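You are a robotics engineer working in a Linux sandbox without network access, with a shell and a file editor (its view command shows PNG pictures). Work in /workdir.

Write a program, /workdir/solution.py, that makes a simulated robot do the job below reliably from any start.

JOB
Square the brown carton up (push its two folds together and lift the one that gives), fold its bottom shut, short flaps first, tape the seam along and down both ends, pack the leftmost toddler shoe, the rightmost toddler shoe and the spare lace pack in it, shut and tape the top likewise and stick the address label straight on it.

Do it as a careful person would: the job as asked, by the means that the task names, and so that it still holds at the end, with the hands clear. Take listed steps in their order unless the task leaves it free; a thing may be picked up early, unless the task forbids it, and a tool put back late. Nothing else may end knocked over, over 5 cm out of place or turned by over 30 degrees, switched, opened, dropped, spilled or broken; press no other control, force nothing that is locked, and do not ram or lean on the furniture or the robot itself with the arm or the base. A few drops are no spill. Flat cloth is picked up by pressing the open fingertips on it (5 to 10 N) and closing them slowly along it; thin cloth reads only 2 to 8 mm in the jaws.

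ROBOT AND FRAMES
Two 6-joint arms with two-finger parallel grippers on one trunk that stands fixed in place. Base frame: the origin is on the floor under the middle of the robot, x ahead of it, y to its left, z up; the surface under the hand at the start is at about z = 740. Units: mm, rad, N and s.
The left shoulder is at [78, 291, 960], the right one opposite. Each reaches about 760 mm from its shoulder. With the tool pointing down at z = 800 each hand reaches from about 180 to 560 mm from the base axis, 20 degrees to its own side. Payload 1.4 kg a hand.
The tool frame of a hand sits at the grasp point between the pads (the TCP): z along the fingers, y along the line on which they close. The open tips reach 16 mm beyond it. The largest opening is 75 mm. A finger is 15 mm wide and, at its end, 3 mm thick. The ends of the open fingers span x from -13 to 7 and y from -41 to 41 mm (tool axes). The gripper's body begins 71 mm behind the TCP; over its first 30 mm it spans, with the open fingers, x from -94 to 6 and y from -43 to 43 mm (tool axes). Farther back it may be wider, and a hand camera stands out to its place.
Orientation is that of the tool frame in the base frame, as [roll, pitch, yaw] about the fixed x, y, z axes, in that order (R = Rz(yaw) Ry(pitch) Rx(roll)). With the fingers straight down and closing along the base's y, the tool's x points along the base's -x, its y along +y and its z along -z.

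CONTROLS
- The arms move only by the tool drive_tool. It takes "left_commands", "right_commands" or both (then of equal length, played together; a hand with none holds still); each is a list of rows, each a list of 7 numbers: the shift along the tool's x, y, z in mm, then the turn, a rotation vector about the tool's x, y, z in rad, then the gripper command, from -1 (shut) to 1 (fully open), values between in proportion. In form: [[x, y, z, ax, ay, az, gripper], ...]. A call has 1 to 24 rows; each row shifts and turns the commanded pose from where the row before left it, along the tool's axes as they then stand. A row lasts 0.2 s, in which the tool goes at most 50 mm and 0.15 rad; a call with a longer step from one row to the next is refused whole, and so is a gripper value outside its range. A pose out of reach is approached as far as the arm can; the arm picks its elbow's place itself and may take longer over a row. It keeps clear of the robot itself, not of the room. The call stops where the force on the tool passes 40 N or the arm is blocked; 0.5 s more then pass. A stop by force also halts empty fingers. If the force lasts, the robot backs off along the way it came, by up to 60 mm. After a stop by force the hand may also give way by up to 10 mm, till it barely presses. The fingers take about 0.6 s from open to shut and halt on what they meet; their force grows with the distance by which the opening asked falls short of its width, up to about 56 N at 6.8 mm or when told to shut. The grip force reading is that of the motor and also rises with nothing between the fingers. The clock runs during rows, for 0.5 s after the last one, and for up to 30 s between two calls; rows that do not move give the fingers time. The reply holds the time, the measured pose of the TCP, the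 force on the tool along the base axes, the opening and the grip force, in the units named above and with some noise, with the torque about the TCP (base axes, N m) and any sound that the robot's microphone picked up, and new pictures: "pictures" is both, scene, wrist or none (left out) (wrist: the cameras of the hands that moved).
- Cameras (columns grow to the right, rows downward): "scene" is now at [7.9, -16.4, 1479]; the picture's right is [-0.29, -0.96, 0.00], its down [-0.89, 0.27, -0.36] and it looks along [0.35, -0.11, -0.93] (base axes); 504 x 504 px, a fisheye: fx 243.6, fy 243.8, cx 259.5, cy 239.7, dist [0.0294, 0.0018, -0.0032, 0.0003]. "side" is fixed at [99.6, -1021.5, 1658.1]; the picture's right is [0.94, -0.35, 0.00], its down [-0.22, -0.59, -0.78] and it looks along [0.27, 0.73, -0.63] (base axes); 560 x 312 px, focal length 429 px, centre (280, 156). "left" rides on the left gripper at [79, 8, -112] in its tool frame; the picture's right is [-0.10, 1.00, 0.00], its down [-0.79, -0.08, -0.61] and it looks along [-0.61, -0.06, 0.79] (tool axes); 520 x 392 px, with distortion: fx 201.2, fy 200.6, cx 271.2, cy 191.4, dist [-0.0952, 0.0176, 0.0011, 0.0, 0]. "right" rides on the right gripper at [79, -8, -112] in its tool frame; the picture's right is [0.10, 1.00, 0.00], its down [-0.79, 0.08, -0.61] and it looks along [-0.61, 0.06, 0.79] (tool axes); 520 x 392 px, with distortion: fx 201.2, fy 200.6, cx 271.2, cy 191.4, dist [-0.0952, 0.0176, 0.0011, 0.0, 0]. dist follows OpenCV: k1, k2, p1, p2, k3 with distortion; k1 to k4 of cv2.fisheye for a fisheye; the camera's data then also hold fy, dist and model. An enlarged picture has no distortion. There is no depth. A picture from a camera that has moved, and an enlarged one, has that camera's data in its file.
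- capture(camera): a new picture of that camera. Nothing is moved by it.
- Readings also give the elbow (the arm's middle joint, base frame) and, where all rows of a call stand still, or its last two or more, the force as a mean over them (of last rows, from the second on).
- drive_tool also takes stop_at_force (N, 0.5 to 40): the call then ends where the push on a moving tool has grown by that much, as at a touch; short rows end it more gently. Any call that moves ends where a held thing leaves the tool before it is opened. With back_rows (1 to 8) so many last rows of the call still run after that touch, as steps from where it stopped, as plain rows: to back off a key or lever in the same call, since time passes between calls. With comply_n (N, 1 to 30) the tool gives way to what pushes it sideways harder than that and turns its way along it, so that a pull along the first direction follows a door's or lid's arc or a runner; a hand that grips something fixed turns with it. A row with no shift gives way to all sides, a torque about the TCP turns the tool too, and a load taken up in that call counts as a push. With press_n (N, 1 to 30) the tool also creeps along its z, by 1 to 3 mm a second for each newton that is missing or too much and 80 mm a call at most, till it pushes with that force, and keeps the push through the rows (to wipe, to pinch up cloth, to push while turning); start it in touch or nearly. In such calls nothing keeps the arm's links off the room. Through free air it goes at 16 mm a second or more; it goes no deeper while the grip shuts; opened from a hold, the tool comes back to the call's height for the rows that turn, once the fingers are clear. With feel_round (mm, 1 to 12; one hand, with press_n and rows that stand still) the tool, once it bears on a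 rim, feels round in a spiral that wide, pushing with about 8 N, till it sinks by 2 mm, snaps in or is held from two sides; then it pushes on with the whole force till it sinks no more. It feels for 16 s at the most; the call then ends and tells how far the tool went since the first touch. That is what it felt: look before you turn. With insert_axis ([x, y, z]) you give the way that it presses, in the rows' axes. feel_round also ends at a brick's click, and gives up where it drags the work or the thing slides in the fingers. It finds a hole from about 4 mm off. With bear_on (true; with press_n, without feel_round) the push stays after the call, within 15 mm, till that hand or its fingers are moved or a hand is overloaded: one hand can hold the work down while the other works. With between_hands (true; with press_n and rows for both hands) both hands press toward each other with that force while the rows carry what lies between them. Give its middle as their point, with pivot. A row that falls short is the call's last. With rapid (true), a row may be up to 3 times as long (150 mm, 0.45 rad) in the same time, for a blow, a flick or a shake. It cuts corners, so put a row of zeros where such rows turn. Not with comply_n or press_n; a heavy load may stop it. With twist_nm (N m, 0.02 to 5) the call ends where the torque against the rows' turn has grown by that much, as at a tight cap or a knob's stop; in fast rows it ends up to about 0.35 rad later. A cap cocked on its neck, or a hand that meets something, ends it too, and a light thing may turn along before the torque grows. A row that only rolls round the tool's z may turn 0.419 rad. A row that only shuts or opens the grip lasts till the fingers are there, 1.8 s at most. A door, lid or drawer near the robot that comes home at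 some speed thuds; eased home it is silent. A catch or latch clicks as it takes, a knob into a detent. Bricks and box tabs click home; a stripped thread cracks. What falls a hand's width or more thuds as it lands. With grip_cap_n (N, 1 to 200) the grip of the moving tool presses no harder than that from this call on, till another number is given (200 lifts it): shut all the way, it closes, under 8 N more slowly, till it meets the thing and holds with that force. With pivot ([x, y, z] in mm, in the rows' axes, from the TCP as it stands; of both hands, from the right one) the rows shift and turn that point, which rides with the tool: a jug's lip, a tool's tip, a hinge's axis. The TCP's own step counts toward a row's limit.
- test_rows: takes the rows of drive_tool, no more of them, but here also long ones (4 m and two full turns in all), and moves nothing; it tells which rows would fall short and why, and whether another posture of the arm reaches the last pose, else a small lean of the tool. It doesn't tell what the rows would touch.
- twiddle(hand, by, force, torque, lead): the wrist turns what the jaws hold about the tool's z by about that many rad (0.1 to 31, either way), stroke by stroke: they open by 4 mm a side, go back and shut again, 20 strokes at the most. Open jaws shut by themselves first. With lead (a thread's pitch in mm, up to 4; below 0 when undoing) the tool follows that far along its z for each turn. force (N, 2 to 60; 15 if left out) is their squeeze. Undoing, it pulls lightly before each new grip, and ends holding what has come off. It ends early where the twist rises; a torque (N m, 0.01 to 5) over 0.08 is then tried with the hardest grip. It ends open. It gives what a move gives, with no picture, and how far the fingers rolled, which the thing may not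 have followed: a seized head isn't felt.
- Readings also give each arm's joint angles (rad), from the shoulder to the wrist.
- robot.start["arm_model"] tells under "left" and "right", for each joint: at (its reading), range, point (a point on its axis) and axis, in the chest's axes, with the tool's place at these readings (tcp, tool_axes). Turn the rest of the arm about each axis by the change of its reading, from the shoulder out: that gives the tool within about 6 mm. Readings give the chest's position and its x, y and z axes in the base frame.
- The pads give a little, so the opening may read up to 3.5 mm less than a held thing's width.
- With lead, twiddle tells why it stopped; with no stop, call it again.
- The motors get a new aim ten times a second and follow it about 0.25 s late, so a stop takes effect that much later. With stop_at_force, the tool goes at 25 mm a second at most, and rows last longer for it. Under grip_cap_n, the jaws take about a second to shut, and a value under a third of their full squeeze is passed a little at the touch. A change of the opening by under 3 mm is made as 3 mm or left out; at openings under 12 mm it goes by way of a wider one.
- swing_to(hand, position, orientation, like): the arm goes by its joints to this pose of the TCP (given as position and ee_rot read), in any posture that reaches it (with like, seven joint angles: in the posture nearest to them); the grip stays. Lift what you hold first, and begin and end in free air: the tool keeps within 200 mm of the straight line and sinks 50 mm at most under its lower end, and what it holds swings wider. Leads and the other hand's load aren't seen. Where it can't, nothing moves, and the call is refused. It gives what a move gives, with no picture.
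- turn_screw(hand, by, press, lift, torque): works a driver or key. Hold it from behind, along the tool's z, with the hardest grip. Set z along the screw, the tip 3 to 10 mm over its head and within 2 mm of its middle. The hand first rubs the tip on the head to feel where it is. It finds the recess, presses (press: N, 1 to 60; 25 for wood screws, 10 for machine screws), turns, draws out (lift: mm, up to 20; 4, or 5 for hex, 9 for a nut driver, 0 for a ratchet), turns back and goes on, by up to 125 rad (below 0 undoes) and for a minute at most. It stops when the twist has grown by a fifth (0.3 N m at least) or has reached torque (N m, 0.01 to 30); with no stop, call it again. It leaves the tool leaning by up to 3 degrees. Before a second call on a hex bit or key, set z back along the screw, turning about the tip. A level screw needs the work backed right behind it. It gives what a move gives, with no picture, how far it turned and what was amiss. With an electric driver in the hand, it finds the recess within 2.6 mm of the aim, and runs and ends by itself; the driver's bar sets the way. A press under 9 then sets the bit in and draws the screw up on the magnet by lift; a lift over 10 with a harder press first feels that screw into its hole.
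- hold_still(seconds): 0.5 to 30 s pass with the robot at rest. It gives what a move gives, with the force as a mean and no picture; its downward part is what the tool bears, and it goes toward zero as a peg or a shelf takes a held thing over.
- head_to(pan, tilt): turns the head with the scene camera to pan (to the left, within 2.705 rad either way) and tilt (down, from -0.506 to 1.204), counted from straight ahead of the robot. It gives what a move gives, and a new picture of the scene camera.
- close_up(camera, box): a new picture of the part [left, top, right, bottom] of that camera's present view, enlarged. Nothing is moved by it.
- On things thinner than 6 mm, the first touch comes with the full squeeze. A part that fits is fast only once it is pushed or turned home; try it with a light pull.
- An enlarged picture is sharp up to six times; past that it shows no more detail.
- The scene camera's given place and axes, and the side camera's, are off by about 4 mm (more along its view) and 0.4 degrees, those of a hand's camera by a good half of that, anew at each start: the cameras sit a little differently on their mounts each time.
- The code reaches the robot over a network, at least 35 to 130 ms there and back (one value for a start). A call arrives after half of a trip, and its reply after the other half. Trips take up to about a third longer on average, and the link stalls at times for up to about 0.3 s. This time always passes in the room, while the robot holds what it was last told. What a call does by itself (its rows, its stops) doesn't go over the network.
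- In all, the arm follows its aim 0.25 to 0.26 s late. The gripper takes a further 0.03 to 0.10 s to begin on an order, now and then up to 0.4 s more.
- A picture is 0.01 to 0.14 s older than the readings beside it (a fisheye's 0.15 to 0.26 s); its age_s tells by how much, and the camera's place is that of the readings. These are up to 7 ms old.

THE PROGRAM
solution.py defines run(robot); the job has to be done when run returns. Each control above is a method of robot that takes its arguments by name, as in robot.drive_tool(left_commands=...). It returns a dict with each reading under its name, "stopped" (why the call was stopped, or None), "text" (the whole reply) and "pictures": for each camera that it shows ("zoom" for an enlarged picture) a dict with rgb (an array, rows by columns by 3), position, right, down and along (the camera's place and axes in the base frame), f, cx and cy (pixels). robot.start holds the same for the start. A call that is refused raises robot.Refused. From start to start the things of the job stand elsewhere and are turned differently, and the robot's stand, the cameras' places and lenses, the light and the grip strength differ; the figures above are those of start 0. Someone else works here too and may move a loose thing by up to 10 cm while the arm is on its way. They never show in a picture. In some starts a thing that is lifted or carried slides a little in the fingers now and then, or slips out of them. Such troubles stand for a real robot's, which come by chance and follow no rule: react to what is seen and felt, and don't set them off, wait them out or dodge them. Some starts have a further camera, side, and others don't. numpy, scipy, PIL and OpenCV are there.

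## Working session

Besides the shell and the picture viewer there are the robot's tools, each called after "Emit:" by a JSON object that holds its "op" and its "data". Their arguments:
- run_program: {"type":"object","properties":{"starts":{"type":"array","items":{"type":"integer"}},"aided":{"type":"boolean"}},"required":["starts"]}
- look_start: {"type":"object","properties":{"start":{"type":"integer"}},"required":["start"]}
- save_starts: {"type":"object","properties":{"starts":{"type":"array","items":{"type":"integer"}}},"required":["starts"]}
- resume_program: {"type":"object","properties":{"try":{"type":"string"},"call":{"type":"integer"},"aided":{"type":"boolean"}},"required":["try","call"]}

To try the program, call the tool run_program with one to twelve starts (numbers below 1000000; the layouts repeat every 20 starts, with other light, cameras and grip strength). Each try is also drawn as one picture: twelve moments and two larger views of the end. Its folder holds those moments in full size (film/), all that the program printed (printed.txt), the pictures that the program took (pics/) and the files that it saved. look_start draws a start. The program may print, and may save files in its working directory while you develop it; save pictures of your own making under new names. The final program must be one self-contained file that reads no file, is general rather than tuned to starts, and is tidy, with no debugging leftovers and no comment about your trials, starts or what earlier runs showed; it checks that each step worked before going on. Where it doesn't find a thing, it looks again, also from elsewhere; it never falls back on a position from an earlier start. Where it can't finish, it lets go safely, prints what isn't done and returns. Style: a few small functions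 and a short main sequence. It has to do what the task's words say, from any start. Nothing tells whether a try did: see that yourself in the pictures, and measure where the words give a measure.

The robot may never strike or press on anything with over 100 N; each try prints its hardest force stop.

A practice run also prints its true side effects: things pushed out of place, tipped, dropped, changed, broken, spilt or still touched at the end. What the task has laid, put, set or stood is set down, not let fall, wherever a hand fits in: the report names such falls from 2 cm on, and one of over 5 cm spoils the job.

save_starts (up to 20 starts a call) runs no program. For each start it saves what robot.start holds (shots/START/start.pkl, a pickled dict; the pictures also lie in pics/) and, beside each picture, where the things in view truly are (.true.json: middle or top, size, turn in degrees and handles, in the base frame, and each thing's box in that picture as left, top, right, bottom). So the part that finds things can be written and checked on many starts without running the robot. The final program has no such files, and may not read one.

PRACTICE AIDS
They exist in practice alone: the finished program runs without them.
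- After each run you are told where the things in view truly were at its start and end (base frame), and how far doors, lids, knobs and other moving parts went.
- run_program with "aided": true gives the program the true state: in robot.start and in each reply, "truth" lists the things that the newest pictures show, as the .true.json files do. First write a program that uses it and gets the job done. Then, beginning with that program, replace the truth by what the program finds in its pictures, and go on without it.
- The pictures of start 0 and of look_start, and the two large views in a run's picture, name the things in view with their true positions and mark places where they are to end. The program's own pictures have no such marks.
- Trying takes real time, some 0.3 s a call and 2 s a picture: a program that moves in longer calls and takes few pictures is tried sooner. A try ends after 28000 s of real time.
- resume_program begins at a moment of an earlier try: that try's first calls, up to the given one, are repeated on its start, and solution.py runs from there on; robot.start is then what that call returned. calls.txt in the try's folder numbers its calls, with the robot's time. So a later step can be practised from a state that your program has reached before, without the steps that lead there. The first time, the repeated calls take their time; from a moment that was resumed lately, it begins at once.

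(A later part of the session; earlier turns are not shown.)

```bash
cd /workdir; cat sol/a_base.py
```

```text
"""Set up, tape, pack, shut and label a carton with two arms. Units: mm, N, degrees (joints in rad)."""
from collections import namedtuple
from dataclasses import dataclass, field, replace

import cv2
import numpy as np
from scipy.optimize import least_squares, minimize
from scipy.spatial.transform import Rotation

TABLE = 740.0
X, Y, Z = np.eye(3)
NIL = np.zeros(3)
TIP = np.array([-3.0, 0.0, 13.0])    # middle of the shut fingertips, tool axes

# The tool's point `at` is to be at `point` and push with `push` there; jaw is the opening (None: as it is).
Goal = namedtuple("Goal", "point turn jaw push at", defaults=(None, NIL, TIP))


class Trouble(Exception):
    """A step did not work."""


# ---------------------------------------------------------------- geometry

def vec(*values):
    return np.array(values, float)


def unit(v):
    return v / np.linalg.norm(v)


def sin(deg):
    return np.sin(np.radians(deg))


def cos(deg):
    return np.cos(np.radians(deg))


def heading(deg):
    return vec(cos(deg), sin(deg), 0)


def bearing(v):
    return np.degrees(np.arctan2(v[1], v[0]))


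def wrap(deg, period=360):
    return (deg + period / 2) % period - period / 2


def spin(axis, deg):
    """Matrix of a turn about a unit axis."""
    k = np.array([[0, -axis[2], axis[1]], [axis[2], 0, -axis[0]], [-axis[1], axis[0], 0]])
    return np.eye(3) + sin(deg) * k + (1 - cos(deg)) * k @ k


def turn_between(one, other):
    return Rotation.from_matrix(one.T @ other).as_rotvec()


def tool(fingers, camera):
    """Tool axes from the way that the fingers point and the side that the camera is on."""
    z = unit(fingers)
    x = unit(camera - z * (camera @ z))
    return np.c_[x, np.cross(z, x), z]


def slant(toward, deg):
    """Straight down, swung by deg toward a level direction."""
    return toward * sin(deg) - Z * cos(deg)


class Frame:
    """An upright frame: its origin and the heading of its x axis."""

    def __init__(self, x, y, z, deg):
        self.origin, self.deg, self.turn = vec(x, y, z), deg, spin(Z, deg)

    def at(self, points):
        return self.origin + np.asarray(points) @ self.turn.T

    def local(self, points):
        return (points - self.origin) @ self.turn

    def moved(self, *by):
        return Frame(*self.at(by), self.deg)

    def toward(self, other, part):
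        return Frame(*self.origin + (other.origin - self.origin) * part, self.deg + (other.deg - self.deg) * part)

    def apart(self, other):
        """About how far the corners of a carton go from one frame to the other."""
        return np.hypot(*(other.origin - self.origin)[:2]) + 2.5 * abs(other.deg - self.deg)

    def goal(self, point, turn, jaw=None, push=NIL, at=TIP):
        return Goal(self.at(point), self.turn @ turn, jaw, self.turn @ push, at)


def grid(*axes):
    return np.stack(np.meshgrid(*axes, indexing="ij"), -1).reshape(-1, len(axes)).astype(float)


def patch(x0, x1, y0, y1, z=0):
    """Points all over a level rectangle."""
    return grid(np.linspace(x0, x1, 2 + int(x1 - x0) // 25), np.linspace(y0, y1, 2 + int(y1 - y0) // 25), [z])


# ---------------------------------------------------------------- arms

SIDE = {"left": 1, "right": -1}
SHOULDER = {"left": vec(60, 300, 960), "right": vec(60, -300, 960)}
UPPER_ARM, FOREARM, FOREARM_BEND, WRIST = 264.0, np.hypot(245, 60), np.arctan2(60, 245), 74.0
WRIST_TO_TCP = vec(44, 0, 166.3)
HAND_CORNERS = np.r_[[vec(79, 0, -114)], grid([-90, 2], [-39, 39], [-86])]     # the camera and the gripper's body
PLATE_CORNER = vec(165, 430, 860)
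HANGING = np.diag([-1.0, 1.0, -1.0])
LOW = vec(-2.58, -1.53, 0.40, -1.53, 0.04, -2.05)
HIGH = vec(3.01, 2.05, 3.05, 1.53, 3.10, 2.05)
STIFFNESS = vec(80, 80, 80, 10, 10, 10)               # N m / rad
FRICTION = vec(5, 10, 9, 7, 7, 6) / 1000              # how far a moving joint trails its command


def forward(hand, q):
    """TCP, tool axes, and a point and the direction of each joint's axis."""
    k, d = SIDE[hand], np.degrees(q)
    swivel = spin(Z, -k * d[0])
    shoulder = SHOULDER[hand] + swivel @ (20 * X)
    elbow = shoulder + swivel @ spin(Y, d[1]) @ (UPPER_ARM * Z)
    knuckle = elbow + swivel @ spin(Y, d[1] + d[2] - 90) @ vec(245, 0, 60)
    pitched = swivel @ spin(Y, d[1] + d[2] + d[3] - 180)
    wrist = knuckle - pitched @ (WRIST * Z)
    yawed = pitched @ spin(X, k * (d[4] - 90))
    turn = yawed @ spin(Z, k * d[5]) @ HANGING
    points = np.array([SHOULDER[hand], shoulder, elbow, knuckle, wrist, wrist])
    axes = np.array([-k * Z, swivel[:, 1], swivel[:, 1], swivel[:, 1], k * pitched[:, 0], k * yawed[:, 2]])
    return wrist + turn @ WRIST_TO_TCP, turn, points, axes


def inverse(hand, tcp, turn):
    """Joint angles for a pose, whatever their ranges; too far out, the elbow comes out straight."""
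    k, wrist = SIDE[hand], tcp - turn @ WRIST_TO_TCP - SHOULDER[hand]
    swivel = bearing(wrist)
    m = spin(Z, -swivel) @ turn @ HANGING
    pitch = np.arctan2(m[0, 2], m[2, 2])
    out, up = np.hypot(*wrist[:2]) - 20 + WRIST * np.sin(pitch), wrist[2] + WRIST * np.cos(pitch)
    span = np.clip(np.hypot(out, up), 20, UPPER_ARM + FOREARM - 1e-3)
    lift = np.arctan2(out, up) - np.arccos((UPPER_ARM**2 + span**2 - FOREARM**2) / (2 * UPPER_ARM * span))
    elbow = np.pi + FOREARM_BEND - np.arccos((UPPER_ARM**2 + FOREARM**2 - span**2) / (2 * UPPER_ARM * FOREARM))
    return vec(-k * np.radians(swivel), lift, elbow, wrap(pitch - lift - elbow + np.pi, 2 * np.pi),
               np.pi / 2 - k * np.arcsin(np.clip(m[1, 2], -1, 1)), k * np.arctan2(m[1, 0], m[1, 1]))


def overlaps(tcp, turn, points):
    """By how much an arm comes too near to the head's mast, and to the plate that it stands on."""
    links = np.r_[np.linspace(points[2], points[3], 5), points[4:5]]
    balls = np.r_[points[3:5], tcp + HAND_CORNERS @ turn.T]
    beyond = np.c_[balls[:, 0], abs(balls[:, 1]), balls[:, 2]] - PLATE_CORNER
    gaps = np.linalg.norm(beyond.clip(0), axis=1) + beyond.max(1).clip(None, 0) - [55, 52, 33, 17, 17, 17, 17]
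    return vec(101 - np.hypot(links[:, 0] + 35, links[:, 1]).min(), -gaps.min()).clip(0)


def posture(hand, goal):
    """Joint angles for a goal; near a limit the tool leans about its point as little as needed."""
    q, low, high = inverse(hand, goal.point - goal.turn @ goal.at, goal.turn), LOW + 0.07, HIGH - 0.07
    if (q > low).all() and (q < high).all() and not overlaps(*forward(hand, q)[:3]).any():
        return q

    def miss(q):
        tcp, turn, points, _ = forward(hand, q)
        return np.r_[tcp + turn @ goal.at - goal.point, 15 * turn_between(goal.turn, turn), overlaps(tcp, turn, points) / 3]
    fit = least_squares(miss, np.clip(q, low + 0.05, high - 0.05), bounds=(low, high), xtol=1e-5)
    if np.linalg.norm(fit.fun[:3]) > 8:
        raise Trouble(f"the {hand} hand can't reach {goal.point.round()}")
    return fit.x


def lean(hand, goal):
    """By how many degrees the tool has to lean to get to a goal."""
    try:
        return np.degrees(np.linalg.norm(turn_between(goal.turn, forward(hand, posture(hand, goal))[1])))
    except Trouble:
        return 180


def jacobian(hand, q, at):
    """Metres that the tool's point `at` moves for each rad of each joint."""
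    tcp, turn, points, axes = forward(hand, q)
    return np.cross(axes, tcp + turn @ at - points).T / 1000


class Arm:
    """What one soft arm has been told, and what it takes to make it land or push where it should."""

    def __init__(self, hand, reading):
        self.hand = hand
        self.read(reading)
        self.jaw = np.clip(self.opening, 0, 75)
        self.load = (NIL, 0.0)        # where a held thing's weight acts (tool axes), and how much
        self.restart()

    def read(self, reply):
        self.tcp = vec(*reply[self.hand + "_position"])
        self.turn = Rotation.from_euler("xyz", reply[self.hand + "_ee_rot"]).as_matrix()
        self.opening = reply[self.hand + "_grip_width"]

    def restart(self):
        self.goal = Goal(self.place(), self.turn)
        self.wish = self.told = inverse(self.hand, self.tcp, self.turn)
        self.rub, self.trim = np.zeros(6), NIL

    def place(self, at=TIP):
        return self.tcp + self.turn @ at

    def miss(self):
        return self.goal.point - self.place(self.goal.at)

    def aim(self, goal):
        """Joint command for a goal: its posture, plus what the push, the load and the friction take."""
        q = posture(self.hand, goal)
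        torque = jacobian(self.hand, q, goal.at).T @ (goal.push + self.trim)
        torque += jacobian(self.hand, q, self.load[0]).T @ (Z * self.load[1])
        wish = q + torque / STIFFNESS
        self.rub = np.clip(self.rub + (wish - self.wish) / 0.006, -1, 1)
        self.goal, self.wish, self.jaw = goal, wish, self.jaw if goal.jaw is None else goal.jaw
        return np.clip(wish + self.rub * FRICTION, LOW + 0.01, HIGH - 0.01)

    def line_to(self, goal, count):
        """Goals on the straight way to a goal, turned as the joints would have it."""
        start, end = posture(self.hand, self.goal), posture(self.hand, goal)
        tcp, turn = forward(self.hand, start)[:2]
        return [goal._replace(point=point, turn=forward(self.hand, q)[1]) for point, q in
                zip(np.linspace(tcp + turn @ goal.at, goal.point, count + 1), np.linspace(start, end, count + 1))][1:-1] + [goal]

    def rows_to(self, q, count):
        poses = [forward(self.hand, self.told + (q - self.told) * i / count)[:2] for i in range(count + 1)]
        return [[*(r0.T @ (p1 - p0)), *turn_between(r0, r1), self.jaw / 37.5 - 1]
                for (p0, r0), (p1, r1) in zip(poses, poses[1:])]

    def strain(self):
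        """The force that the arm spends on top of the goal's push, by how far it is off."""
        j = jacobian(self.hand, inverse(self.hand, self.tcp, self.turn), self.goal.at)
        return self.trim + np.linalg.solve(j / STIFFNESS @ j.T, self.miss() / 1000)

    def learn(self, most):
        trim = 0.25 * self.trim + 0.75 * self.strain()
        self.trim = trim * min(1, most / (np.linalg.norm(trim) + 1e-9))


class Arms:
    def __init__(self, robot):
        self.robot = robot
        self.left, self.right = Arm("left", robot.start), Arm("right", robot.start)
        self.heard = ""

    def __getitem__(self, hand):
        return getattr(self, hand)

    def call(self, name, **arguments):
        try:
            reply = getattr(self.robot, name)(**arguments)
        except self.robot.Refused as refusal:
            raise Trouble(f"{name} was refused: {refusal}")
        if "left_position" in reply:
            self.left.read(reply)
            self.right.read(reply)
        return reply

    def drive(self, rows, **options):
        self.heard = ""
        for first in range(0, len(next(iter(rows.values()))), 24):
            commands = {f"{hand}_commands": np.array(r[first:first + 24]).tolist() for hand, r in rows.items()}
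            reply = self.call("drive_tool", pictures="none", **commands, **options)
            self.heard += reply["text"].partition("heard:")[2]
            if reply["stopped"] or "out of reach" in reply["text"]:
                for hand in rows:
                    self[hand].restart()
                raise Trouble(reply["stopped"] or "an arm fell short")

    def move(self, *steps, speed=30, wait=0, trim=0):
        """Go through steps, each {hand: Goal}, at speed mm a row. With trim, what was missed at the end
        is made up for in the following moves, by so many newtons at most."""
        hands = [hand for hand in SIDE if any(hand in step for step in steps)]
        rows = {hand: [] for hand in hands}
        for hand in hands if not trim else ():
            self[hand].trim = NIL
        for step in steps:
            aims = {h: self[h].aim(step[h]) if h in step else self[h].told for h in hands}
            count = 1
            while True:
                part = np.array([self[h].rows_to(aims[h], count) for h in hands])
                over = max(np.linalg.norm(part[..., :3], axis=2).max() / speed,
                           np.linalg.norm(part[..., 3:6], axis=2).max() / min(0.145, 0.03 + speed / 250))
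                if over <= 1:
                    break
                count = max(count + 1, int(count * over))
            for hand, more in zip(hands, part):
                rows[hand] += more.tolist()
                self[hand].told = aims[hand]
        for hand in hands:
            rows[hand] += [[0] * 6 + rows[hand][-1][6:]] * wait
        self.drive(rows)
        for hand in hands if trim else ():
            self[hand].learn(trim)

    def travel(self, step, speed=45):
        """Go a long way in free air."""
        lines = {hand: self[hand].line_to(goal, 7) for hand, goal in step.items()}
        self.move(*[dict(zip(lines, goals)) for goals in zip(*lines.values())], speed=speed)

    def settle(self, step, speed=20, within=2.5):
        """Go to a step in free air and correct the landing."""
        for hand in step:
            self[hand].trim = NIL
        for _ in range(3):
            self.move(step, speed=speed, trim=4)
            if all(np.linalg.norm(self[hand].miss()) < within for hand in step):
                break

    def bear(self, hand, push):
        """Push on what the hand touches with this force, wherever it turns out to be."""
        arm, start, way = self[hand], self[hand].goal.point, unit(push)
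        self.move({hand: arm.goal._replace(push=push)}, speed=6)
        for _ in range(2):
            sunk = (arm.place(arm.goal.at) - start) @ way
            if abs(sunk) > 22:
                raise Trouble(f"the {hand} hand doesn't bear where it should")
            self.move({hand: arm.goal._replace(point=start + way * sunk)}, speed=6, trim=3)
        print("   bear %s %.0f" % (hand, sunk), arm.miss())

    def shift(self, speed=20, **by):
        """Shift hands from their last goals, and stop pushing."""
        self.move({h: self[h].goal._replace(point=self[h].goal.point + d, push=NIL) for h, d in by.items()},
                  speed=speed)

    def grip(self, hand, jaw, most=200):
        """Open or shut the jaws where the hand is, and tell the opening."""
        self[hand].jaw = jaw
        self.drive({hand: [[0] * 6 + [jaw / 37.5 - 1]] * 3}, grip_cap_n=most)
        return self[hand].opening
```

```bash
cd /workdir; cat sol/b_see.py
```

```text
# ---------------------------------------------------------------- shapes
# A shape is a list of convex parts, each given by its points.

ON_FLAPS, ON_BOTTOM, ON_SIDE = TABLE + 136, TABLE + 54.5, TABLE + 88      # heights of the middle of the carton
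TOP = 54.5


def block(x0, x1, y0, y1, z0, z1):
    return grid([x0, x1], [y0, y1], [z0, z1])


def drum(x, y, radius, *heights):
    return np.array([vec(x, y, z) + radius * heading(deg) for z in heights for deg in range(0, 360, 20)])


def on_flap(side, deg, out, along=0, off=0):
    """A point on an upper flap that is folded in by deg, and the flap's outward normal."""
    short = abs(side[0])
    hinge = side * (120 if short else 85) + Z * (46.6 if short else 51)
    normal = side * cos(deg) + Z * sin(deg)
    return hinge + (Z * cos(deg) - side * sin(deg)) * out + vec(-side[1], side[0], 0) * along + normal * off, normal


def carton_shape(height, shear, flaps):
    """The walls, and the left, right, back and front flaps. The x axis runs along the seam, toward the right hand."""
    parts = []
    for side, deg in zip((-X, X, Y, -Y), flaps):
        along = vec(122 * side[1], 87 * side[0], 0)
        hinge, tip = on_flap(side, 0, 0, 0, 3.5)[0], on_flap(side, deg, 86, 0, 3)[0]
        foot = hinge * [1, 1, 0] - Z * (TOP if height == ON_BOTTOM else hinge[2] + 86)
        parts += [[hinge - along, hinge + along, end - along, end + along] for end in (foot, tip)]
    parts = np.array(parts) @ np.array([X, heading(90 - shear), Z])
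    return parts @ spin(X, -90) if height == ON_SIDE else parts


# ---------------------------------------------------------------- pictures

def above(values, limit, blur):
    """1 well above a limit, -1 well below it."""
    return np.clip((values - limit) / blur, -1, 1)


class Picture:
    """Colours are logarithms, counted from the table's, so that shadows and colour casts drop out."""

    def __init__(self, data):
        self.told = vec(*data["position"]), Rotation.from_matrix(np.c_[data["right"], data["down"], data["along"]])
        self.focus, self.centre = vec(data["f"], data.get("fy", data["f"])), vec(data["cx"], data["cy"]) - 0.5
        self.fisheye, self.dist = data.get("model") == "fisheye", data.get("dist", np.zeros(4))
        self.logs = 100 * np.log(cv2.GaussianBlur(data["rgb"].astype("float32"), (0, 0), 1) + 1.5)
        self.hidden = np.zeros(self.logs.shape[:2], bool)
        self.remount(np.zeros(6))

    def remount(self, error):
        eye, turn = self.told
        self.eye, self.axes = eye + turn.apply(error[:3]), (turn * Rotation.from_rotvec(error[3:])).as_matrix()

    def table_colour(self, area):
        logs = self.sample(self.logs, area).reshape(-1, 3)
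        logs = logs[logs[:, 1] > np.percentile(logs[logs[:, 1] > 0, 1], 80) - 70]
        warm = logs[:, 0] - logs[:, 2]
        level = np.percentile(warm, 25)
        for _ in range(5):
            level = warm[abs(warm - level) < 4].mean()
        return logs[abs(warm - level) < 4].mean(0)

    def balance(self, table):
        red, green, blue = cv2.split(self.logs - table)
        self.warm, self.red, self.yellow, self.light = red - blue, red - green, green - blue, green

    def pixels(self, points):
        seen = (points - self.eye) @ self.axes
        off = np.linalg.norm(seen[..., :2], axis=-1, keepdims=True) + 1e-9
        r = np.arctan2(off, seen[..., 2:])
        r = r if self.fisheye else np.tan(r.clip(0, 1.3))
        return seen[..., :2] / off * r * (1 + self.dist[0] * r**2 + self.dist[1] * r**4) * self.focus + self.centre

    def sample(self, layer, points):
        return cv2.remap(layer.astype("float32"), self.pixels(points).astype("float32"), None, cv2.INTER_LINEAR)

    def cover(self, shape):
        mask = np.zeros(self.hidden.shape, "uint8")
        for part in shape:
            cv2.fillConvexPoly(mask, cv2.convexHull((self.pixels(part) * 16).astype("int32")), 1, shift=4)
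        return mask

    def judge(self, looks):
        """How much each pixel speaks for a thing; what the robot may hide doesn't speak against it."""
        evidence = looks(self)
        return np.where(self.hidden, evidence.clip(0), evidence).astype("float32")

    def fit(self, looks, shape, start, steps, trust=0):
        """Vary a shape's numbers till it covers what looks like the thing; tell them, and how well it does.
        A step away from the start has to gain more than `trust` pixels."""
        evidence, free = self.judge(looks), np.zeros(len(start))

        def loss(free):
            return trust * free @ free - np.vdot(evidence, self.cover(shape(*start + free * steps)))
        for size in (1, -0.5, 0.2):
            simplex = np.r_[[free], free + size * np.eye(len(free))]
            free = minimize(loss, free, method="Nelder-Mead", options={"initial_simplex": simplex, "xatol": 0.03, "fatol": 50}).x
        mask = self.cover(shape(*start + free * steps))
        inside, rim = evidence[mask > 0], evidence[cv2.dilate(mask, np.ones((21, 21))) > mask]
        return start + free * steps, inside.clip(0).sum() / (abs(inside).sum() + rim.clip(0).sum() + 0.1 * mask.sum() + 1)


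def like_carton(p):
    return np.minimum.reduce([above(p.warm, 32, 8), above(p.red, 13, 4), -above(p.warm, 92, 10).clip(0) + 1])


def like_shoe(p):
    busy = cv2.blur(np.minimum(abs(cv2.Laplacian(p.light, -1, ksize=3)), 20), (15, 15))
    return np.minimum.reduce([above(p.warm, 6, 3), -above(cv2.blur(p.warm, (15, 15)), 36, 6), above(busy, 5, 1)])


def like_pack(p):
    return np.minimum(-above(p.red, -22, 6), above(p.yellow, -15, 5))


def like_label(p):
    return np.minimum(above(p.light - cv2.erode(p.light, np.ones((61, 61))), 110, 20), -above(abs(p.warm - 8), 16, 4))


def like_red(p):
    return above(p.red - p.yellow, 35, 15)


def like_tape(p):
    return np.minimum(above(p.yellow, 47, 8), above(p.red, 30, 6))


# A thing's frame is on the table under its middle, with x along it.
Kind = namedtuple("Kind", "name looks shape period")
FOLD = 205                                   # from the flat carton's middle to either fold
FLAT = Kind("flat carton", like_carton, [block(-FOLD, FOLD, -136, 136, 2, 11)], 180)
SHOE = Kind("shoe", like_shoe, [np.r_[drum(-50, 0, 21, 3, 20), drum(22, 0, 27, 3, 20), drum(52, 0, 19, 8, 25),
                                      drum(-55, 0, 13, 56), drum(-5, 0, 12, 60)]], 180)
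PACK = Kind("lace pack", like_pack, [block(-37.5, 37.5, -22.5, 22.5, 0, 28)], 180)
LABEL = Kind("label", like_label, [block(-57, 57, -38, 38, 75, 75)], 180)
GUN = Kind("tape gun", like_red, [drum(35, 10, 37, 56), block(-153, -25, -28.5, -6.5, 14, 44)], 360)
FEEDER = block(-33, 87, -59, 59, 0, 75)
WHOLE_GUN = [drum(35, 10, 53, -25, 25), GUN.shape[1], block(80, 153, -60, -42, -25, 25)]

CELL = 4
MAP = grid(range(-160, 900, CELL), range(-800, 560, CELL), [TABLE]).reshape(265, 340, 3)


def cells(points):
    return ((points - MAP[0, 0])[..., 1::-1] / CELL).round().astype("int32")


def search(picture, kind, allowed):
    """The place on the table where a thing stands out best from what is round it."""
    height = np.concatenate(kind.shape)[:, 2].mean()
    plan, found = picture.sample(picture.judge(kind.looks), MAP + Z * height), []
    half = int(abs(np.concatenate(kind.shape)[:, :2]).max() * 1.2) // CELL + 6
    for deg in range(0, kind.period, 10):
        mask = np.zeros((2 * half + 1,) * 2, "float32")
        for part in kind.shape:
            cv2.fillConvexPoly(mask, cv2.convexHull(cells(part @ spin(Z, -deg) + MAP[half, half])), 1)
        rim = cv2.dilate(mask, np.ones((9, 9))) - cv2.dilate(mask, np.ones((3, 3)))
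        score = cv2.filter2D(plan, -1, mask / mask.sum() - 0.6 * rim / rim.sum()) - 9 * ~allowed
        found.append((score.max(), *MAP.reshape(-1, 3)[score.argmax(), :2], deg))
    return max(found)


def locate(picture, kind, near, within, count=1):
    """The frames of up to so many things of a kind."""
    allowed, found = np.linalg.norm((MAP - near)[..., :2], axis=2) < within, []
    for _ in range(count):
        score, x, y, deg = search(picture, kind, allowed)
        usual = -100 if kind is FLAT else bearing(vec(x, y, 0) - SHOULDER["left"])
        (x, y, deg), match = picture.fit(kind.looks, lambda x, y, deg: [Frame(x, y, TABLE, deg).at(p) for p in kind.shape],
                                         vec(x, y, usual + wrap(deg - usual, kind.period)), vec(10, 10, 6))
        seen(kind.name, picture, Frame(x, y, TABLE, deg), score, match)
        if score > 0.6 and match > 0.6:
            found.append(Frame(x, y, TABLE, deg))
            allowed &= np.linalg.norm(found[-1].local(MAP)[..., :2] / [110, 45], axis=2) > 1
    return found


def mounting_error(picture):
    """How the head's camera truly sits, from the edges of the plate that the arms stand on."""
    front, side, top = PLATE_CORNER
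    points = np.r_[grid([-75, front], range(-410, 411, 20), [top]), grid(range(-65, 156, 6), [-side, side], [top])]
    points = points[picture.sample(picture.hidden, points[None])[0] == 0]
    outward, offsets = np.where(abs(points[:, 1:2]) == side, Y, X), np.arange(-22, 22, 0.5)
    profiles = picture.sample(np.exp(picture.logs / 100), points[:, None] + outward[:, None] * offsets[:, None])
    contrast = np.linalg.norm(cv2.GaussianBlur(np.gradient(profiles, axis=1), (21, 1), 4), axis=2)
    sights = (points + outward * offsets[contrast.argmax(1), None] - picture.eye) @ picture.axes
    likely = vec(4, 4, 8, 0.007, 0.007, 0.007)

    def misfit(error):
        picture.remount(error * likely)
        rays = sights @ picture.axes.T
        hits = picture.eye + rays * (top - picture.eye[2]) / rays[:, 2:]
        return np.r_[((hits - points) * outward).sum(1), 1.5 * error]
    return least_squares(misfit, np.zeros(6), loss="soft_l1").x * likely


class Eyes:
    def __init__(self, arms):
        self.arms = arms
        self.turn_head(0)
        self.table, self.error = self.head.table_colour(MAP[105:205, 90:240]), mounting_error(self.head)
        self.turn_head(-0.25)
        self.clear = self.box = self.flaps = None
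        self.places = {}        # where the things of each kind were last seen

    def turn_head(self, pan):
        self.head = Picture(self.arms.call("head_to", pan=pan, tilt=1.15)["pictures"]["scene"])
        self.head.hidden = self.head.cover(self.robot_shape()[1:]) > 0

    def robot_shape(self):
        parts, girth = [block(-75, 170, -435, 435, 810, 860)], drum(0, 0, 50, -35, 35)
        for arm in (self.arms.left, self.arms.right):
            joints = forward(arm.hand, inverse(arm.hand, arm.tcp, arm.turn))[2]
            chain = [joints[0] - 70 * Z, *joints[1:5], arm.place(-25 * Z), arm.place(HAND_CORNERS[0]), joints[4]]
            parts += [np.r_[one + girth, other + girth] for one, other in zip(chain, chain[1:])]
        return parts

    def look(self, point, half):
        u, v = self.head.pixels(point).clip(half, len(self.head.logs) - half).astype(int).tolist()
        reply = self.arms.call("close_up", camera="scene", box=[u - half, v - half, u + half, v + half])
        picture = Picture(reply["pictures"]["zoom"])
        picture.remount(self.error)
        picture.balance(self.table)
        picture.hidden = picture.cover(self.robot_shape()) > 0
        return picture

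    def find(self, kind, near, within, count=1):
        """Things of a kind, as the head sees them."""
        return locate(self.look(near, int(min(45 + within / 5, 125))), kind, near, within, count)

    def peek(self, hand, near):
        picture = Picture(self.arms.call("capture", camera=hand)["pictures"][hand])
        picture.balance(picture.table_colour(near + patch(-150, 150, -150, 150)[None]))
        picture.hidden = picture.light < -90
        return picture

    def survey(self):
        """Map how far each place of the table is from the leaflet and the things."""
        picture = self.look(vec(580, -330, TABLE), 120)
        paper = (abs(picture.warm - 13) < 9) & (picture.light > 0) & ~picture.hidden
        taken = (cv2.blur(picture.sample(paper, MAP), (9, 9)) > 0.42).astype("uint8")
        for kind, shape in ((SHOE, SHOE.shape), (PACK, PACK.shape), (LABEL, [FEEDER]), (GUN, WHOLE_GUN)):
            for part in (thing.at(part) for thing in self.places[kind.name] for part in shape):
                cv2.fillConvexPoly(taken, cv2.convexHull(cells(part)), 1)
        self.clear = CELL * (cv2.distanceTransform(1 - taken, cv2.DIST_L2, 5) - cv2.distanceTransform(taken, cv2.DIST_L2, 5))

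    def room(self, points):
        columns, rows = cells(points).T
        return self.clear[rows, columns].min()

    def carton(self, flaps=None):
        """The squared carton's frame, with its shear and its flaps' angles."""
        height, self.flaps = self.box.origin[2], flaps or self.flaps

        def shape(x, y, deg, shear=0, *angles):
            return Frame(x, y, height, deg).at(carton_shape(height, shear, angles or self.flaps))
        for half, turns in ((95, [0]), (130, [-35, 0, 35])):
            picture = self.look(self.box.origin + 30 * Z, half)
            rough = [picture.fit(like_carton, shape, vec(*self.box.origin[:2], self.box.deg + turn), vec(30, 30, 12)) for turn in turns]
            start = vec(*max(rough, key=lambda fit: fit[1])[0], 0, *self.flaps)
            fit, match = picture.fit(like_carton, shape, start, vec(6, 6, 3, 5, 12, 12, 12, 12), trust=25)
            box = Frame(*fit[:2], height, wrap(fit[2] + 60, 180) - 60)
            box.shear, box.flaps = fit[3], fit[4:]
            seen("carton", picture, box, 1, match)
            if match > 0.6:
                self.box = box
                return box
        raise Trouble("the carton isn't as it should be")

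    def roller(self):
        """Where the roller of the gun in the right hand is."""
        arm = self.arms.right

        def place(points, error):
            return arm.tcp + error[:3] + Rotation.from_rotvec(error[3:]).apply(in_hand(points)) @ arm.turn.T
        picture = self.look(arm.place(in_hand(NIL)), 80)
        picture.hidden &= picture.warm < 12
        error, match = picture.fit(lambda p: np.maximum(like_red(p), like_tape(p)), lambda *e: [place(p, e) for p in WHOLE_GUN],
                                   np.zeros(6), vec(5, 5, 5, 0.08, 0.08, 0.08), trust=100)
        seen("roller", picture, place(ROLLER, error), 1, match)
        if match < 0.45:
            raise Trouble("the tape gun isn't in the hand as it should be")
        return place(ROLLER, error)

    def taped(self, box):
        """Whether there is tape all along the seam, and down the end wall that the head sees."""
        picture = self.look(box.origin + TOP * Z, 65)
        lane = np.r_[grid(range(-116, 117, 3), [-6, 6], [TOP + 1]), grid([-124], [-6, 6], range(14, 42, 3))]
        tape = picture.sample(like_tape(picture), box.at(lane)[None])
        print("   tape", "".join(".#"[int(t > 0)] for t in tape[0, ::2]))
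        return (tape < 0).sum() < 6


def seen(*what):
    pass
```

```bash
cd /workdir; cat sol/c_flat.py sol/d_box.py
```

```text
# ---------------------------------------------------------------- the flat carton


FLAT_AREA = patch(-FOLD, FOLD, -136, 136)
FOLD_HANDS = np.r_[patch(-FOLD - 105, -FOLD, 0, 85), patch(FOLD, FOLD + 20, -20, 30)]


def at_rest(hand, swing=0):
    out = heading(swing)
    return Goal(SHOULDER[hand] + (175 + abs(swing)) * out + 70 * Z, tool(slant(out, 10), -out))


def rest_hands(arms):
    """Both hands up, and out of the head's view."""
    rest = {"left": at_rest("left"), "right": at_rest("right", -65)}
    rest = {hand: goal for hand, goal in rest.items() if np.linalg.norm(arms[hand].place() - goal.point) > 30}
    low = {hand: Z * (930 - arms[hand].place()[2]) for hand in rest if arms[hand].place()[2] < 920}
    if low:
        arms.shift(30, **low)
    if rest:
        arms.travel(rest)


def look_for(arms, eyes, kind, count=1):
    """Things of a kind: seen by the head, or else by a hand's camera from several sides."""
    hand = "right" if kind is GUN else "left"
    middle, within = (vec(280, -480, TABLE), 380) if kind is GUN else (vec(450, -20, TABLE), 500)
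    found = eyes.find(kind, middle, within, count)
    for swing in (-65, -30, 0, -90) if kind is GUN else (-30, 30, 0):
        if len(found) == count:
            break
        arms.travel({hand: at_rest(hand, swing)})
        found = eyes.find(kind, middle, within, count)
        if len(found) < count:
            found = locate(eyes.peek(hand, arms[hand].tcp * [1, 1, 0] + vec(*100 * heading(swing)[:2], TABLE)), kind, middle, within, count)
    if len(found) < count:
        raise Trouble(f"the {kind.name} can't be found")
    eyes.places[kind.name] = sorted(found, key=lambda thing: -thing.origin[1])
    return eyes.places[kind.name][0]


def look_round(arms, eyes):
    rest_hands(arms)
    for kind, count in ((SHOE, 2), (PACK, 1), (LABEL, 1), (GUN, 1)):
        look_for(arms, eyes, kind, count)
    eyes.survey()


def squaring_spot(eyes, flat):
    """Where the flat carton, square to the robot, and the hands at its folds have room."""
    def cost(spot):
        rooms = (eyes.room(spot.at(FLAT_AREA)), eyes.room(spot.at(FOLD_HANDS)), spot.origin[0] - 302,
                 min(eyes.room(flat.toward(spot, part).at(FLAT_AREA)) for part in np.linspace(0.15, 1, 7)))
        return flat.apart(spot) + sum(max(0, 20 - room)**2 for room in rooms) / 2
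    return min((Frame(x, y, TABLE, -90) for x, y in grid(range(316, 401, 8), range(-330, -60, 8))), key=cost)


def slide_flat(arms, flat, end):
    """Press a fingertip of each hand on the flat carton, far apart, and take it along."""
    places = patch(-FOLD + 25, FOLD - 25, -110, 110, 10)
    places = places[np.minimum(flat.at(places), end.at(places))[:, 0] > 280]
    across = flat.toward(end, 0.5).at(places)[:, 1]

    def tips(part, up, press=0, drag=0):
        step = {}
        for hand, k in SIDE.items():
            point = places[np.argmax(k * across)] + up * Z
            way = flat.toward(end, part + 0.1).at(point) - flat.toward(end, part - 0.1).at(point)
            push = drag * way / (np.linalg.norm(way) + 1) - Z * press
            step[hand] = Goal(flat.toward(end, part).at(point), tool(slant(X, 4), -X), 0, push)
        return step
    arms.travel(tips(0, 90))
    arms.settle(tips(0, 15))
    arms.move(tips(0, 0), tips(0, 0, 5), speed=6, wait=1)
    arms.move(*[tips(part, 0, 5, 3.5) for part in np.linspace(0.2, 1, 5)], speed=10, wait=2)
    arms.move(tips(1, 0), tips(1, 30), speed=10)


def lay_out(arms, eyes):
    """Bring the flat carton to where there is room to square it up."""
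    spot = None
    for _ in range(7):
        rest_hands(arms)
        flat = look_for(arms, eyes, FLAT)
        spot = spot or squaring_spot(eyes, flat)
        if flat.apart(spot) < 20 and flat.at(FLAT_AREA)[:, 0].min() > 170:
            return flat
        slide_flat(arms, flat, flat.toward(spot, 1 / np.ceil(flat.apart(spot) / 130)))
    raise Trouble("the flat carton doesn't come free")


def fold_stop(flat, point, lean, push=NIL):
    """The left fingertip as a stop at the left fold."""
    return flat.goal(point, tool(slant(X, lean), -Y), 0, push, 16 * Z)


def square_up(arms, eyes):
    """Push the folds together, lift the right one over its dead point and bend the creases well past square."""
    flat, upright, most = lay_out(arms, eyes), tool(-Z, -Y), 21

    def folds(gap, up, push=0):
        return {"left": fold_stop(flat, vec(-FOLD + 7.5 - gap, 0, up - 1), 37, push * (X - Z / 4)),
                "right": flat.goal(vec(FOLD - 2 + gap, 0, up + 14), upright, 0, -push * X, NIL)}
    arms.travel(folds(25, 100))
    arms.settle(folds(25, 15))
    arms.move(folds(25, 0), folds(0, 0), folds(0, 0, 8), speed=5, wait=2)
    stop, start = flat.local(arms.left.place(16 * Z)), flat.local(arms.right.tcp)

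    def corner(deg, slid):
        return start + vec(170 * (cos(deg) - 1) + slid - 5, 0, 170 * sin(deg) - 2)

    def hold(deg, slid, push):
        return fold_stop(flat, stop + (vec(slid, 0, 6) if slid else 0), np.clip(deg - 60, 37, 52), push * X - Z * (0 if slid else 2))

    def lift(deg, slid, push, jaw=0):
        below = 14 + 0.3 * np.clip(deg - 25, 0, 30)
        point = corner(deg, slid) + vec(1 + 0.28 * below + jaw / 2, 0, 16 - below)
        return {"left": hold(deg, slid, push),
                "right": flat.goal(point, upright, jaw, -push * unit(corner(deg, 0) - stop - 13 * Z), NIL)}

    def fork(deg, push, slid=70, out=0, drag=0):
        turn = tool(slant(X, deg / 2 - 90), -Y)
        depth = 25 * cos(deg / 2) / sin(deg / 2) - 16 - out
        return {"right": flat.goal(corner(deg, slid) + turn[:, 2] * depth, turn, 50, turn[:, 2] * push - X * drag, NIL)}
    probe(arms, lift, flat)
    arms.move(*[lift(deg, 0, push) for deg, push in ((60, 3), (80, 2))], speed=8)
    arms.move(lift(80, 1, 1), lift(80, 70, 1), lift(90, 70, 1, 25), lift(100, 70, 1, 50), speed=10, wait=1)
    leaning = tool(slant(X, -40), -Y)
    arms.move({"right": flat.goal(corner(100, 70) + vec(6, 0, 6), leaning, 50, NIL, vec(0, 25, 16))}, speed=8, wait=1)
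    arms.move(*[{**fork(deg, 2), "left": hold(deg, 70, 2)} for deg in (100, 113)], speed=8, wait=1)
    arms.shift(12, left=flat.turn @ vec(-130, 0, 200))
    slid = 70 - np.clip(-258 - flat.origin[1], 0, 80)
    arms.move(fork(125, 3), fork(135, 3), fork(143, 3), speed=8, wait=10)
    arms.move(fork(136, 2, slid, drag=min(2, (70 - slid) / 10)), speed=8, wait=2)
    arms.move(*[fork(deg, 0, slid, out) for deg, out in ((130, 0), (115, 0), (100, 5), (90, 15), (90, 60))], speed=8)
    rest_hands(arms)
    eyes.box = flat.moved(slid - 85, 0, ON_SIDE - TABLE)
    if abs(eyes.carton(OPEN).shear) > 20:
        raise Trouble("the carton doesn't stay square")


# ---------------------------------------------------------------- turning the carton
# A carton's frame is at the middle of its walls, with x along the seam toward the right hand.

OPEN, AJAR, SHUT = (0, 0, 0, 0), (90, 90, 45, 45), (90, 90, 90, 90)       # the upper flaps' angles
STATIONS = [(430, -180, -48), (445, -140, -45), (410, -210, -51), (455, -105, -41), (390, -235, -55),
            (375, -255, -58), (415, -150, -48)]       # where both arms reach all round the carton, best first


def station(eyes, z):
    """Where the carton has room to be folded and taped."""
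    def room(spot):
        return min(eyes.room(spot.at(patch(-124, 124, -89, 89))) - 25, eyes.room(spot.at(patch(-200, 215, -40, 40))), 25)
    return max((Frame(x, y, z, deg) for x, y, deg in STATIONS), key=room)


def turn_over(arms, eyes):
    """Lift the carton between two fingertips so that it swings round, and roll it on over its edge onto its bottom."""
    box = eyes.carton(SHUT)
    turns = {"left": spin(Y, -45) @ tool(slant(-Y, 48), -X), "right": tool(slant(Y, 50), -X)}

    def axle(x, height, push=7, gap=0):
        return {hand: box.goal(vec(x, k * (90 + gap), TABLE + height - box.origin[2]), turns[hand], 0,
                               push * vec(0, -k, 0.07), 16 * Z) for hand, k in SIDE.items()}
    arms.travel(axle(40, 240, 0, 35))
    arms.settle(axle(40, 100, 0, 22))
    arms.move(axle(40, 100, 0), axle(40, 100), speed=6, wait=2)
    arms.move(axle(40, 160), axle(40, 220), speed=10, wait=3)
    arms.move(*[axle(45 - 190 * sin(deg), 188 * cos(deg)) for deg in (0, 12, 24, 36, 46)], axle(-105, 90), speed=8, wait=1)
    arms.move(axle(-105, 90, 0), axle(-105, 90, 0, 25), speed=8)
    arms.move(axle(-105, 250, 0, 40))
    rest_hands(arms)
    eyes.box = box.moved(-75, 0, ON_BOTTOM - ON_FLAPS)
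    eyes.carton(OPEN)


def stand_up(arms, eyes):
    """Take the lying carton by its upper bottom flap, turn its bottom up and stand it on its station."""
    tube, spot = eyes.carton(), station(eyes, ON_FLAPS)

    def hold(frame, tipped, flare, up, back=0, jaw=0):
        tip, inward = spin(X, -tipped), vec(0, cos(flare), -sin(flare))
        fingers = inward * cos(58) + X * sin(58)
        height = TABLE + 136 * sin(tipped) + 88 * cos(tipped) + up
        return {"left": Frame(*frame.origin[:2], height, frame.deg).goal(
            tip @ (vec(-28, -113, 86) - fingers * back), tip @ tool(fingers, inward), jaw, NIL, NIL)}
    arms.travel(hold(tube, 0, 35, 55, 70, 62))
    arms.settle(hold(tube, 0, 35, -18, 70, 62))
    arms.move(hold(tube, 0, 35, 2, -3, 62), speed=8, trim=3)
    arms.move(hold(tube, 0, 35, 14), speed=8, wait=3)
    if not 1.2 < arms.left.opening < 9:
        raise Trouble("the left hand missed the flap")
    arms.left.load = NIL, 1.1
    clear = tube.moved(0, 25, 0)
    arms.move(*[hold(clear, tipped, 8, 22) for tipped in (18, 30)], speed=15)
    arms.move(*[hold(clear.toward(spot, part), tipped, 8, 22)
                for tipped, part in ((45, 0), (60, 0.1), (75, 0.3), (90, 0.6), (90, 1))], speed=15)
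    arms.left.load = NIL, 0
    arms.move(hold(spot, 90, 6, -6), speed=6, wait=1)
    arms.grip("left", 62)
    arms.move(hold(spot, 90, 6, 100, jaw=62), speed=15)
    rest_hands(arms)
    eyes.box = spot
    eyes.carton()


# ---------------------------------------------------------------- flaps

TO_SQUARE, PAST_SQUARE = [-24, 0, 16, 35, 55, 75, 90], [108, 126, 144, 158]


def aslant(along, across, camera):
    """A tool that points down, by so many degrees along the seam and across it."""
    return tool(vec(sin(along) / cos(along), sin(across) / cos(across), -1), heading(camera))


# A folder tells for each angle of its flap: the hand, the flap's side, the tool's axes, its opening, the force
# and the place along the flap.

def left_folder(deg):
    return "left", -X, aslant(np.interp(deg, [0, 90, 130, 158], [42, 40, 28, 15]), 0, 180), 0, 2 + deg / 40, 0


def right_folder(deg):
    knots = [5, -12, -20, -8], [28, 24, 22, 12], [-75, -62, -52, -55]
    return "right", X, aslant(*[np.interp(deg, [0, 90, 130, 158], k) for k in knots]), 0, 2 + deg / 40, 0


def keeper(deg):
    return "right", X, aslant(4, 0, -147), 0, 2 + deg / 40, -42


def back_folder(deg):
    return "left", Y, aslant(50, -45, -170), 0, 4 + deg / 30, 35


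def front_folder(deg):
    return "right", -Y, aslant(0, 45, -90), 66, 4 + deg / 30, 10


def folding(arms, box, folders, deg, push=1, up=0):
    """A hand that folds nothing holds the carton where it is, against the other's push."""
    step = {}
    for hand, side, turn, jaw, force, along in (folder(deg) for folder in folders):
        point, normal = on_flap(side, deg, 66, along, 6.5)
        step[hand] = goal = box.goal(point + up * Z, turn, jaw, -normal * force * push * np.clip(deg / 12, 0, 1))
    for hand in SIDE.keys() - step.keys():
        down = arms[hand].goal.push * Z
        step[hand] = arms[hand].goal._replace(push=down - goal.push * [1, 1, 0] * (0.5 if down.any() else 1))
    return step


def fold(arms, box, folders, stops):
    arms.travel(folding(arms, box, folders, stops[0] - 4, 0, 60))
    arms.settle(folding(arms, box, folders, stops[0], 0), within=4)
    for last, deg in zip(stops, stops[1:]):
        arms.move(*[folding(arms, box, folders, d) for d in ((last + deg) / 2, deg)], speed=10, trim=6, wait=8 * (deg > 155))
    spy("box")


def let_spring(arms, box, folders, deg):
    steps = [folding(arms, box, folders, d, 0) for d in range(deg - 20, 20, -20)]
    arms.move(*steps, folding(arms, box, folders, 30, 0, 55), speed=15)


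def wall_stop(box, side, gap=0, up=0):
    """Open fingertips against a wall."""
    hand, turn = ("left", aslant(42, 0, 180)) if side[0] else ("right", aslant(0, 45, -90))
    return {hand: box.goal(side * ((127 if side[0] else 92) + gap) + vec(20 * side[1], 0, 25 + up), turn, 66)}


def back_up(arms, box, side):
    arms.travel(wall_stop(box, side, 35, 135))
    arms.settle(wall_stop(box, side, 25))
    arms.move(wall_stop(box, side), speed=8)


def back_off(arms, box, side):
    arms.move(wall_stop(box, side, 30), wall_stop(box, side, 35, 135))


def pinch(box, up=-6, jaw=None, push=NIL):
    """The right hand at the right flap."""
    turn = tool(slant(Y, 35), -Y)
    return {"right": box.goal(on_flap(X, 0, 72, off=1.75)[0] - turn[:, 2] * up, turn, jaw, push, NIL)}


def lead(arms, box, spot):
    """Take the open carton by its right flap and slide it to a spot."""
    arms.travel(pinch(box, 80, 60))
    arms.settle(pinch(box, 50))
    arms.move(pinch(box), speed=12, wait=1, trim=3)
    if not 1.2 < arms.grip("right", 0) < 9:
        raise Trouble("the right hand missed the flap")
    arms.move(*[pinch(box.toward(spot, part)) for part in np.linspace(0.2, 1, 5)], speed=10, wait=1)


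def let_go_of_flap(arms, box):
    arms.grip("right", 50)
    arms.move(pinch(box, 70), speed=15)


def wedge_square(arms, box, spot):
    """With the right flap held, draw the walls square and fold the left flap in, where it keeps them so."""
    def wedge(frame, deg, force, up=0):
        point, normal = on_flap(-X, deg, 70, -25, 3.5)
        return {"left": frame.goal(point + up * Z, tool(slant(X, 24), Y), 40, -normal * force, vec(-3, -20, 16)),
                **pinch(spot, push=normal * force * [1, 1, 0])}
    arms.travel(wedge(box, -15, 0, 70))
    arms.settle({"left": wedge(box, -15, 0, 35)["left"]})
    arms.move(wedge(box, -15, 0), wedge(box, 0, 0), wedge(box, 10, 2), wedge(spot, 14, 2), wedge(spot, 30, 3),
              wedge(spot, 52, 4), speed=8)
    arms.move(wedge(spot, 30, 0), wedge(spot, 10, 0), wedge(spot, 10, 0, 50), speed=15)


def fold_left_flap(arms, eyes):
    spot = station(eyes, eyes.box.origin[2])
    lead(arms, eyes.carton(), spot)
    eyes.box = spot
    if spot.origin[2] == ON_FLAPS:
        wedge_square(arms, eyes.carton(), spot)
    box = eyes.carton()
    fold(arms, box, [left_folder], TO_SQUARE + PAST_SQUARE)
    let_spring(arms, box, [left_folder], 158)
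    let_go_of_flap(arms, box)


def fold_right_flap(arms, eyes):
    box = eyes.carton((90, 0, 0, 0))
    back_up(arms, box, -X)
    fold(arms, box, [right_folder], TO_SQUARE + [96])
    let_spring(arms, box, [right_folder], 96)
    back_off(arms, box, -X)
    if box.origin[2] == ON_FLAPS:
        fold(arms, box, [left_folder, right_folder], [35, 65, 90] + PAST_SQUARE)
        let_spring(arms, box, [left_folder, right_folder], 158)


def fold_long_flaps(arms, eyes):
    """Goods keep the right flap from being bent well past square, so over them it is held down meanwhile."""
    packed = eyes.box.origin[2] == ON_BOTTOM
    box = eyes.carton((90, 50 if packed else 90, 0, 0))
    if packed:
        fold(arms, box, [keeper], TO_SQUARE[3:])
        arms.bear("right", -16 * Z)
    else:
        back_up(arms, box, -Y)
    fold(arms, box, [back_folder], TO_SQUARE)
    arms.bear("left", -17 * Z)
    if packed:
        let_spring(arms, box, [keeper], 94)
    else:
        back_off(arms, box, -Y)
    fold(arms, box, [front_folder], TO_SQUARE)
    arms.bear("right", -15 * Z)
    spy("box")
    let_spring(arms, box, [back_folder, front_folder], 90)
    rest_hands(arms)
    eyes.carton(AJAR)


def straddle(box, up, press=0):
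    """The left hand's open fingertips on both long flaps."""
    return {"left": box.goal(vec(-65, 0, TOP + up), tool(slant(X, 28 + up / 8), -X), 72, -press * Z, vec(4, 0, 16))}


def hold_shut(arms, box):
    arms.move(straddle(box, 95), speed=40)
    arms.settle(straddle(box, 70))
    for up, press in ((45, 2), (30, 8), (12, 14), (0, 18), (0, 20)):
        arms.move(straddle(box, up, press), speed=6, trim=5)


def spy(tag):
    pass


def log(*words):
    print(*words, file=open("log.txt", "a"))
```

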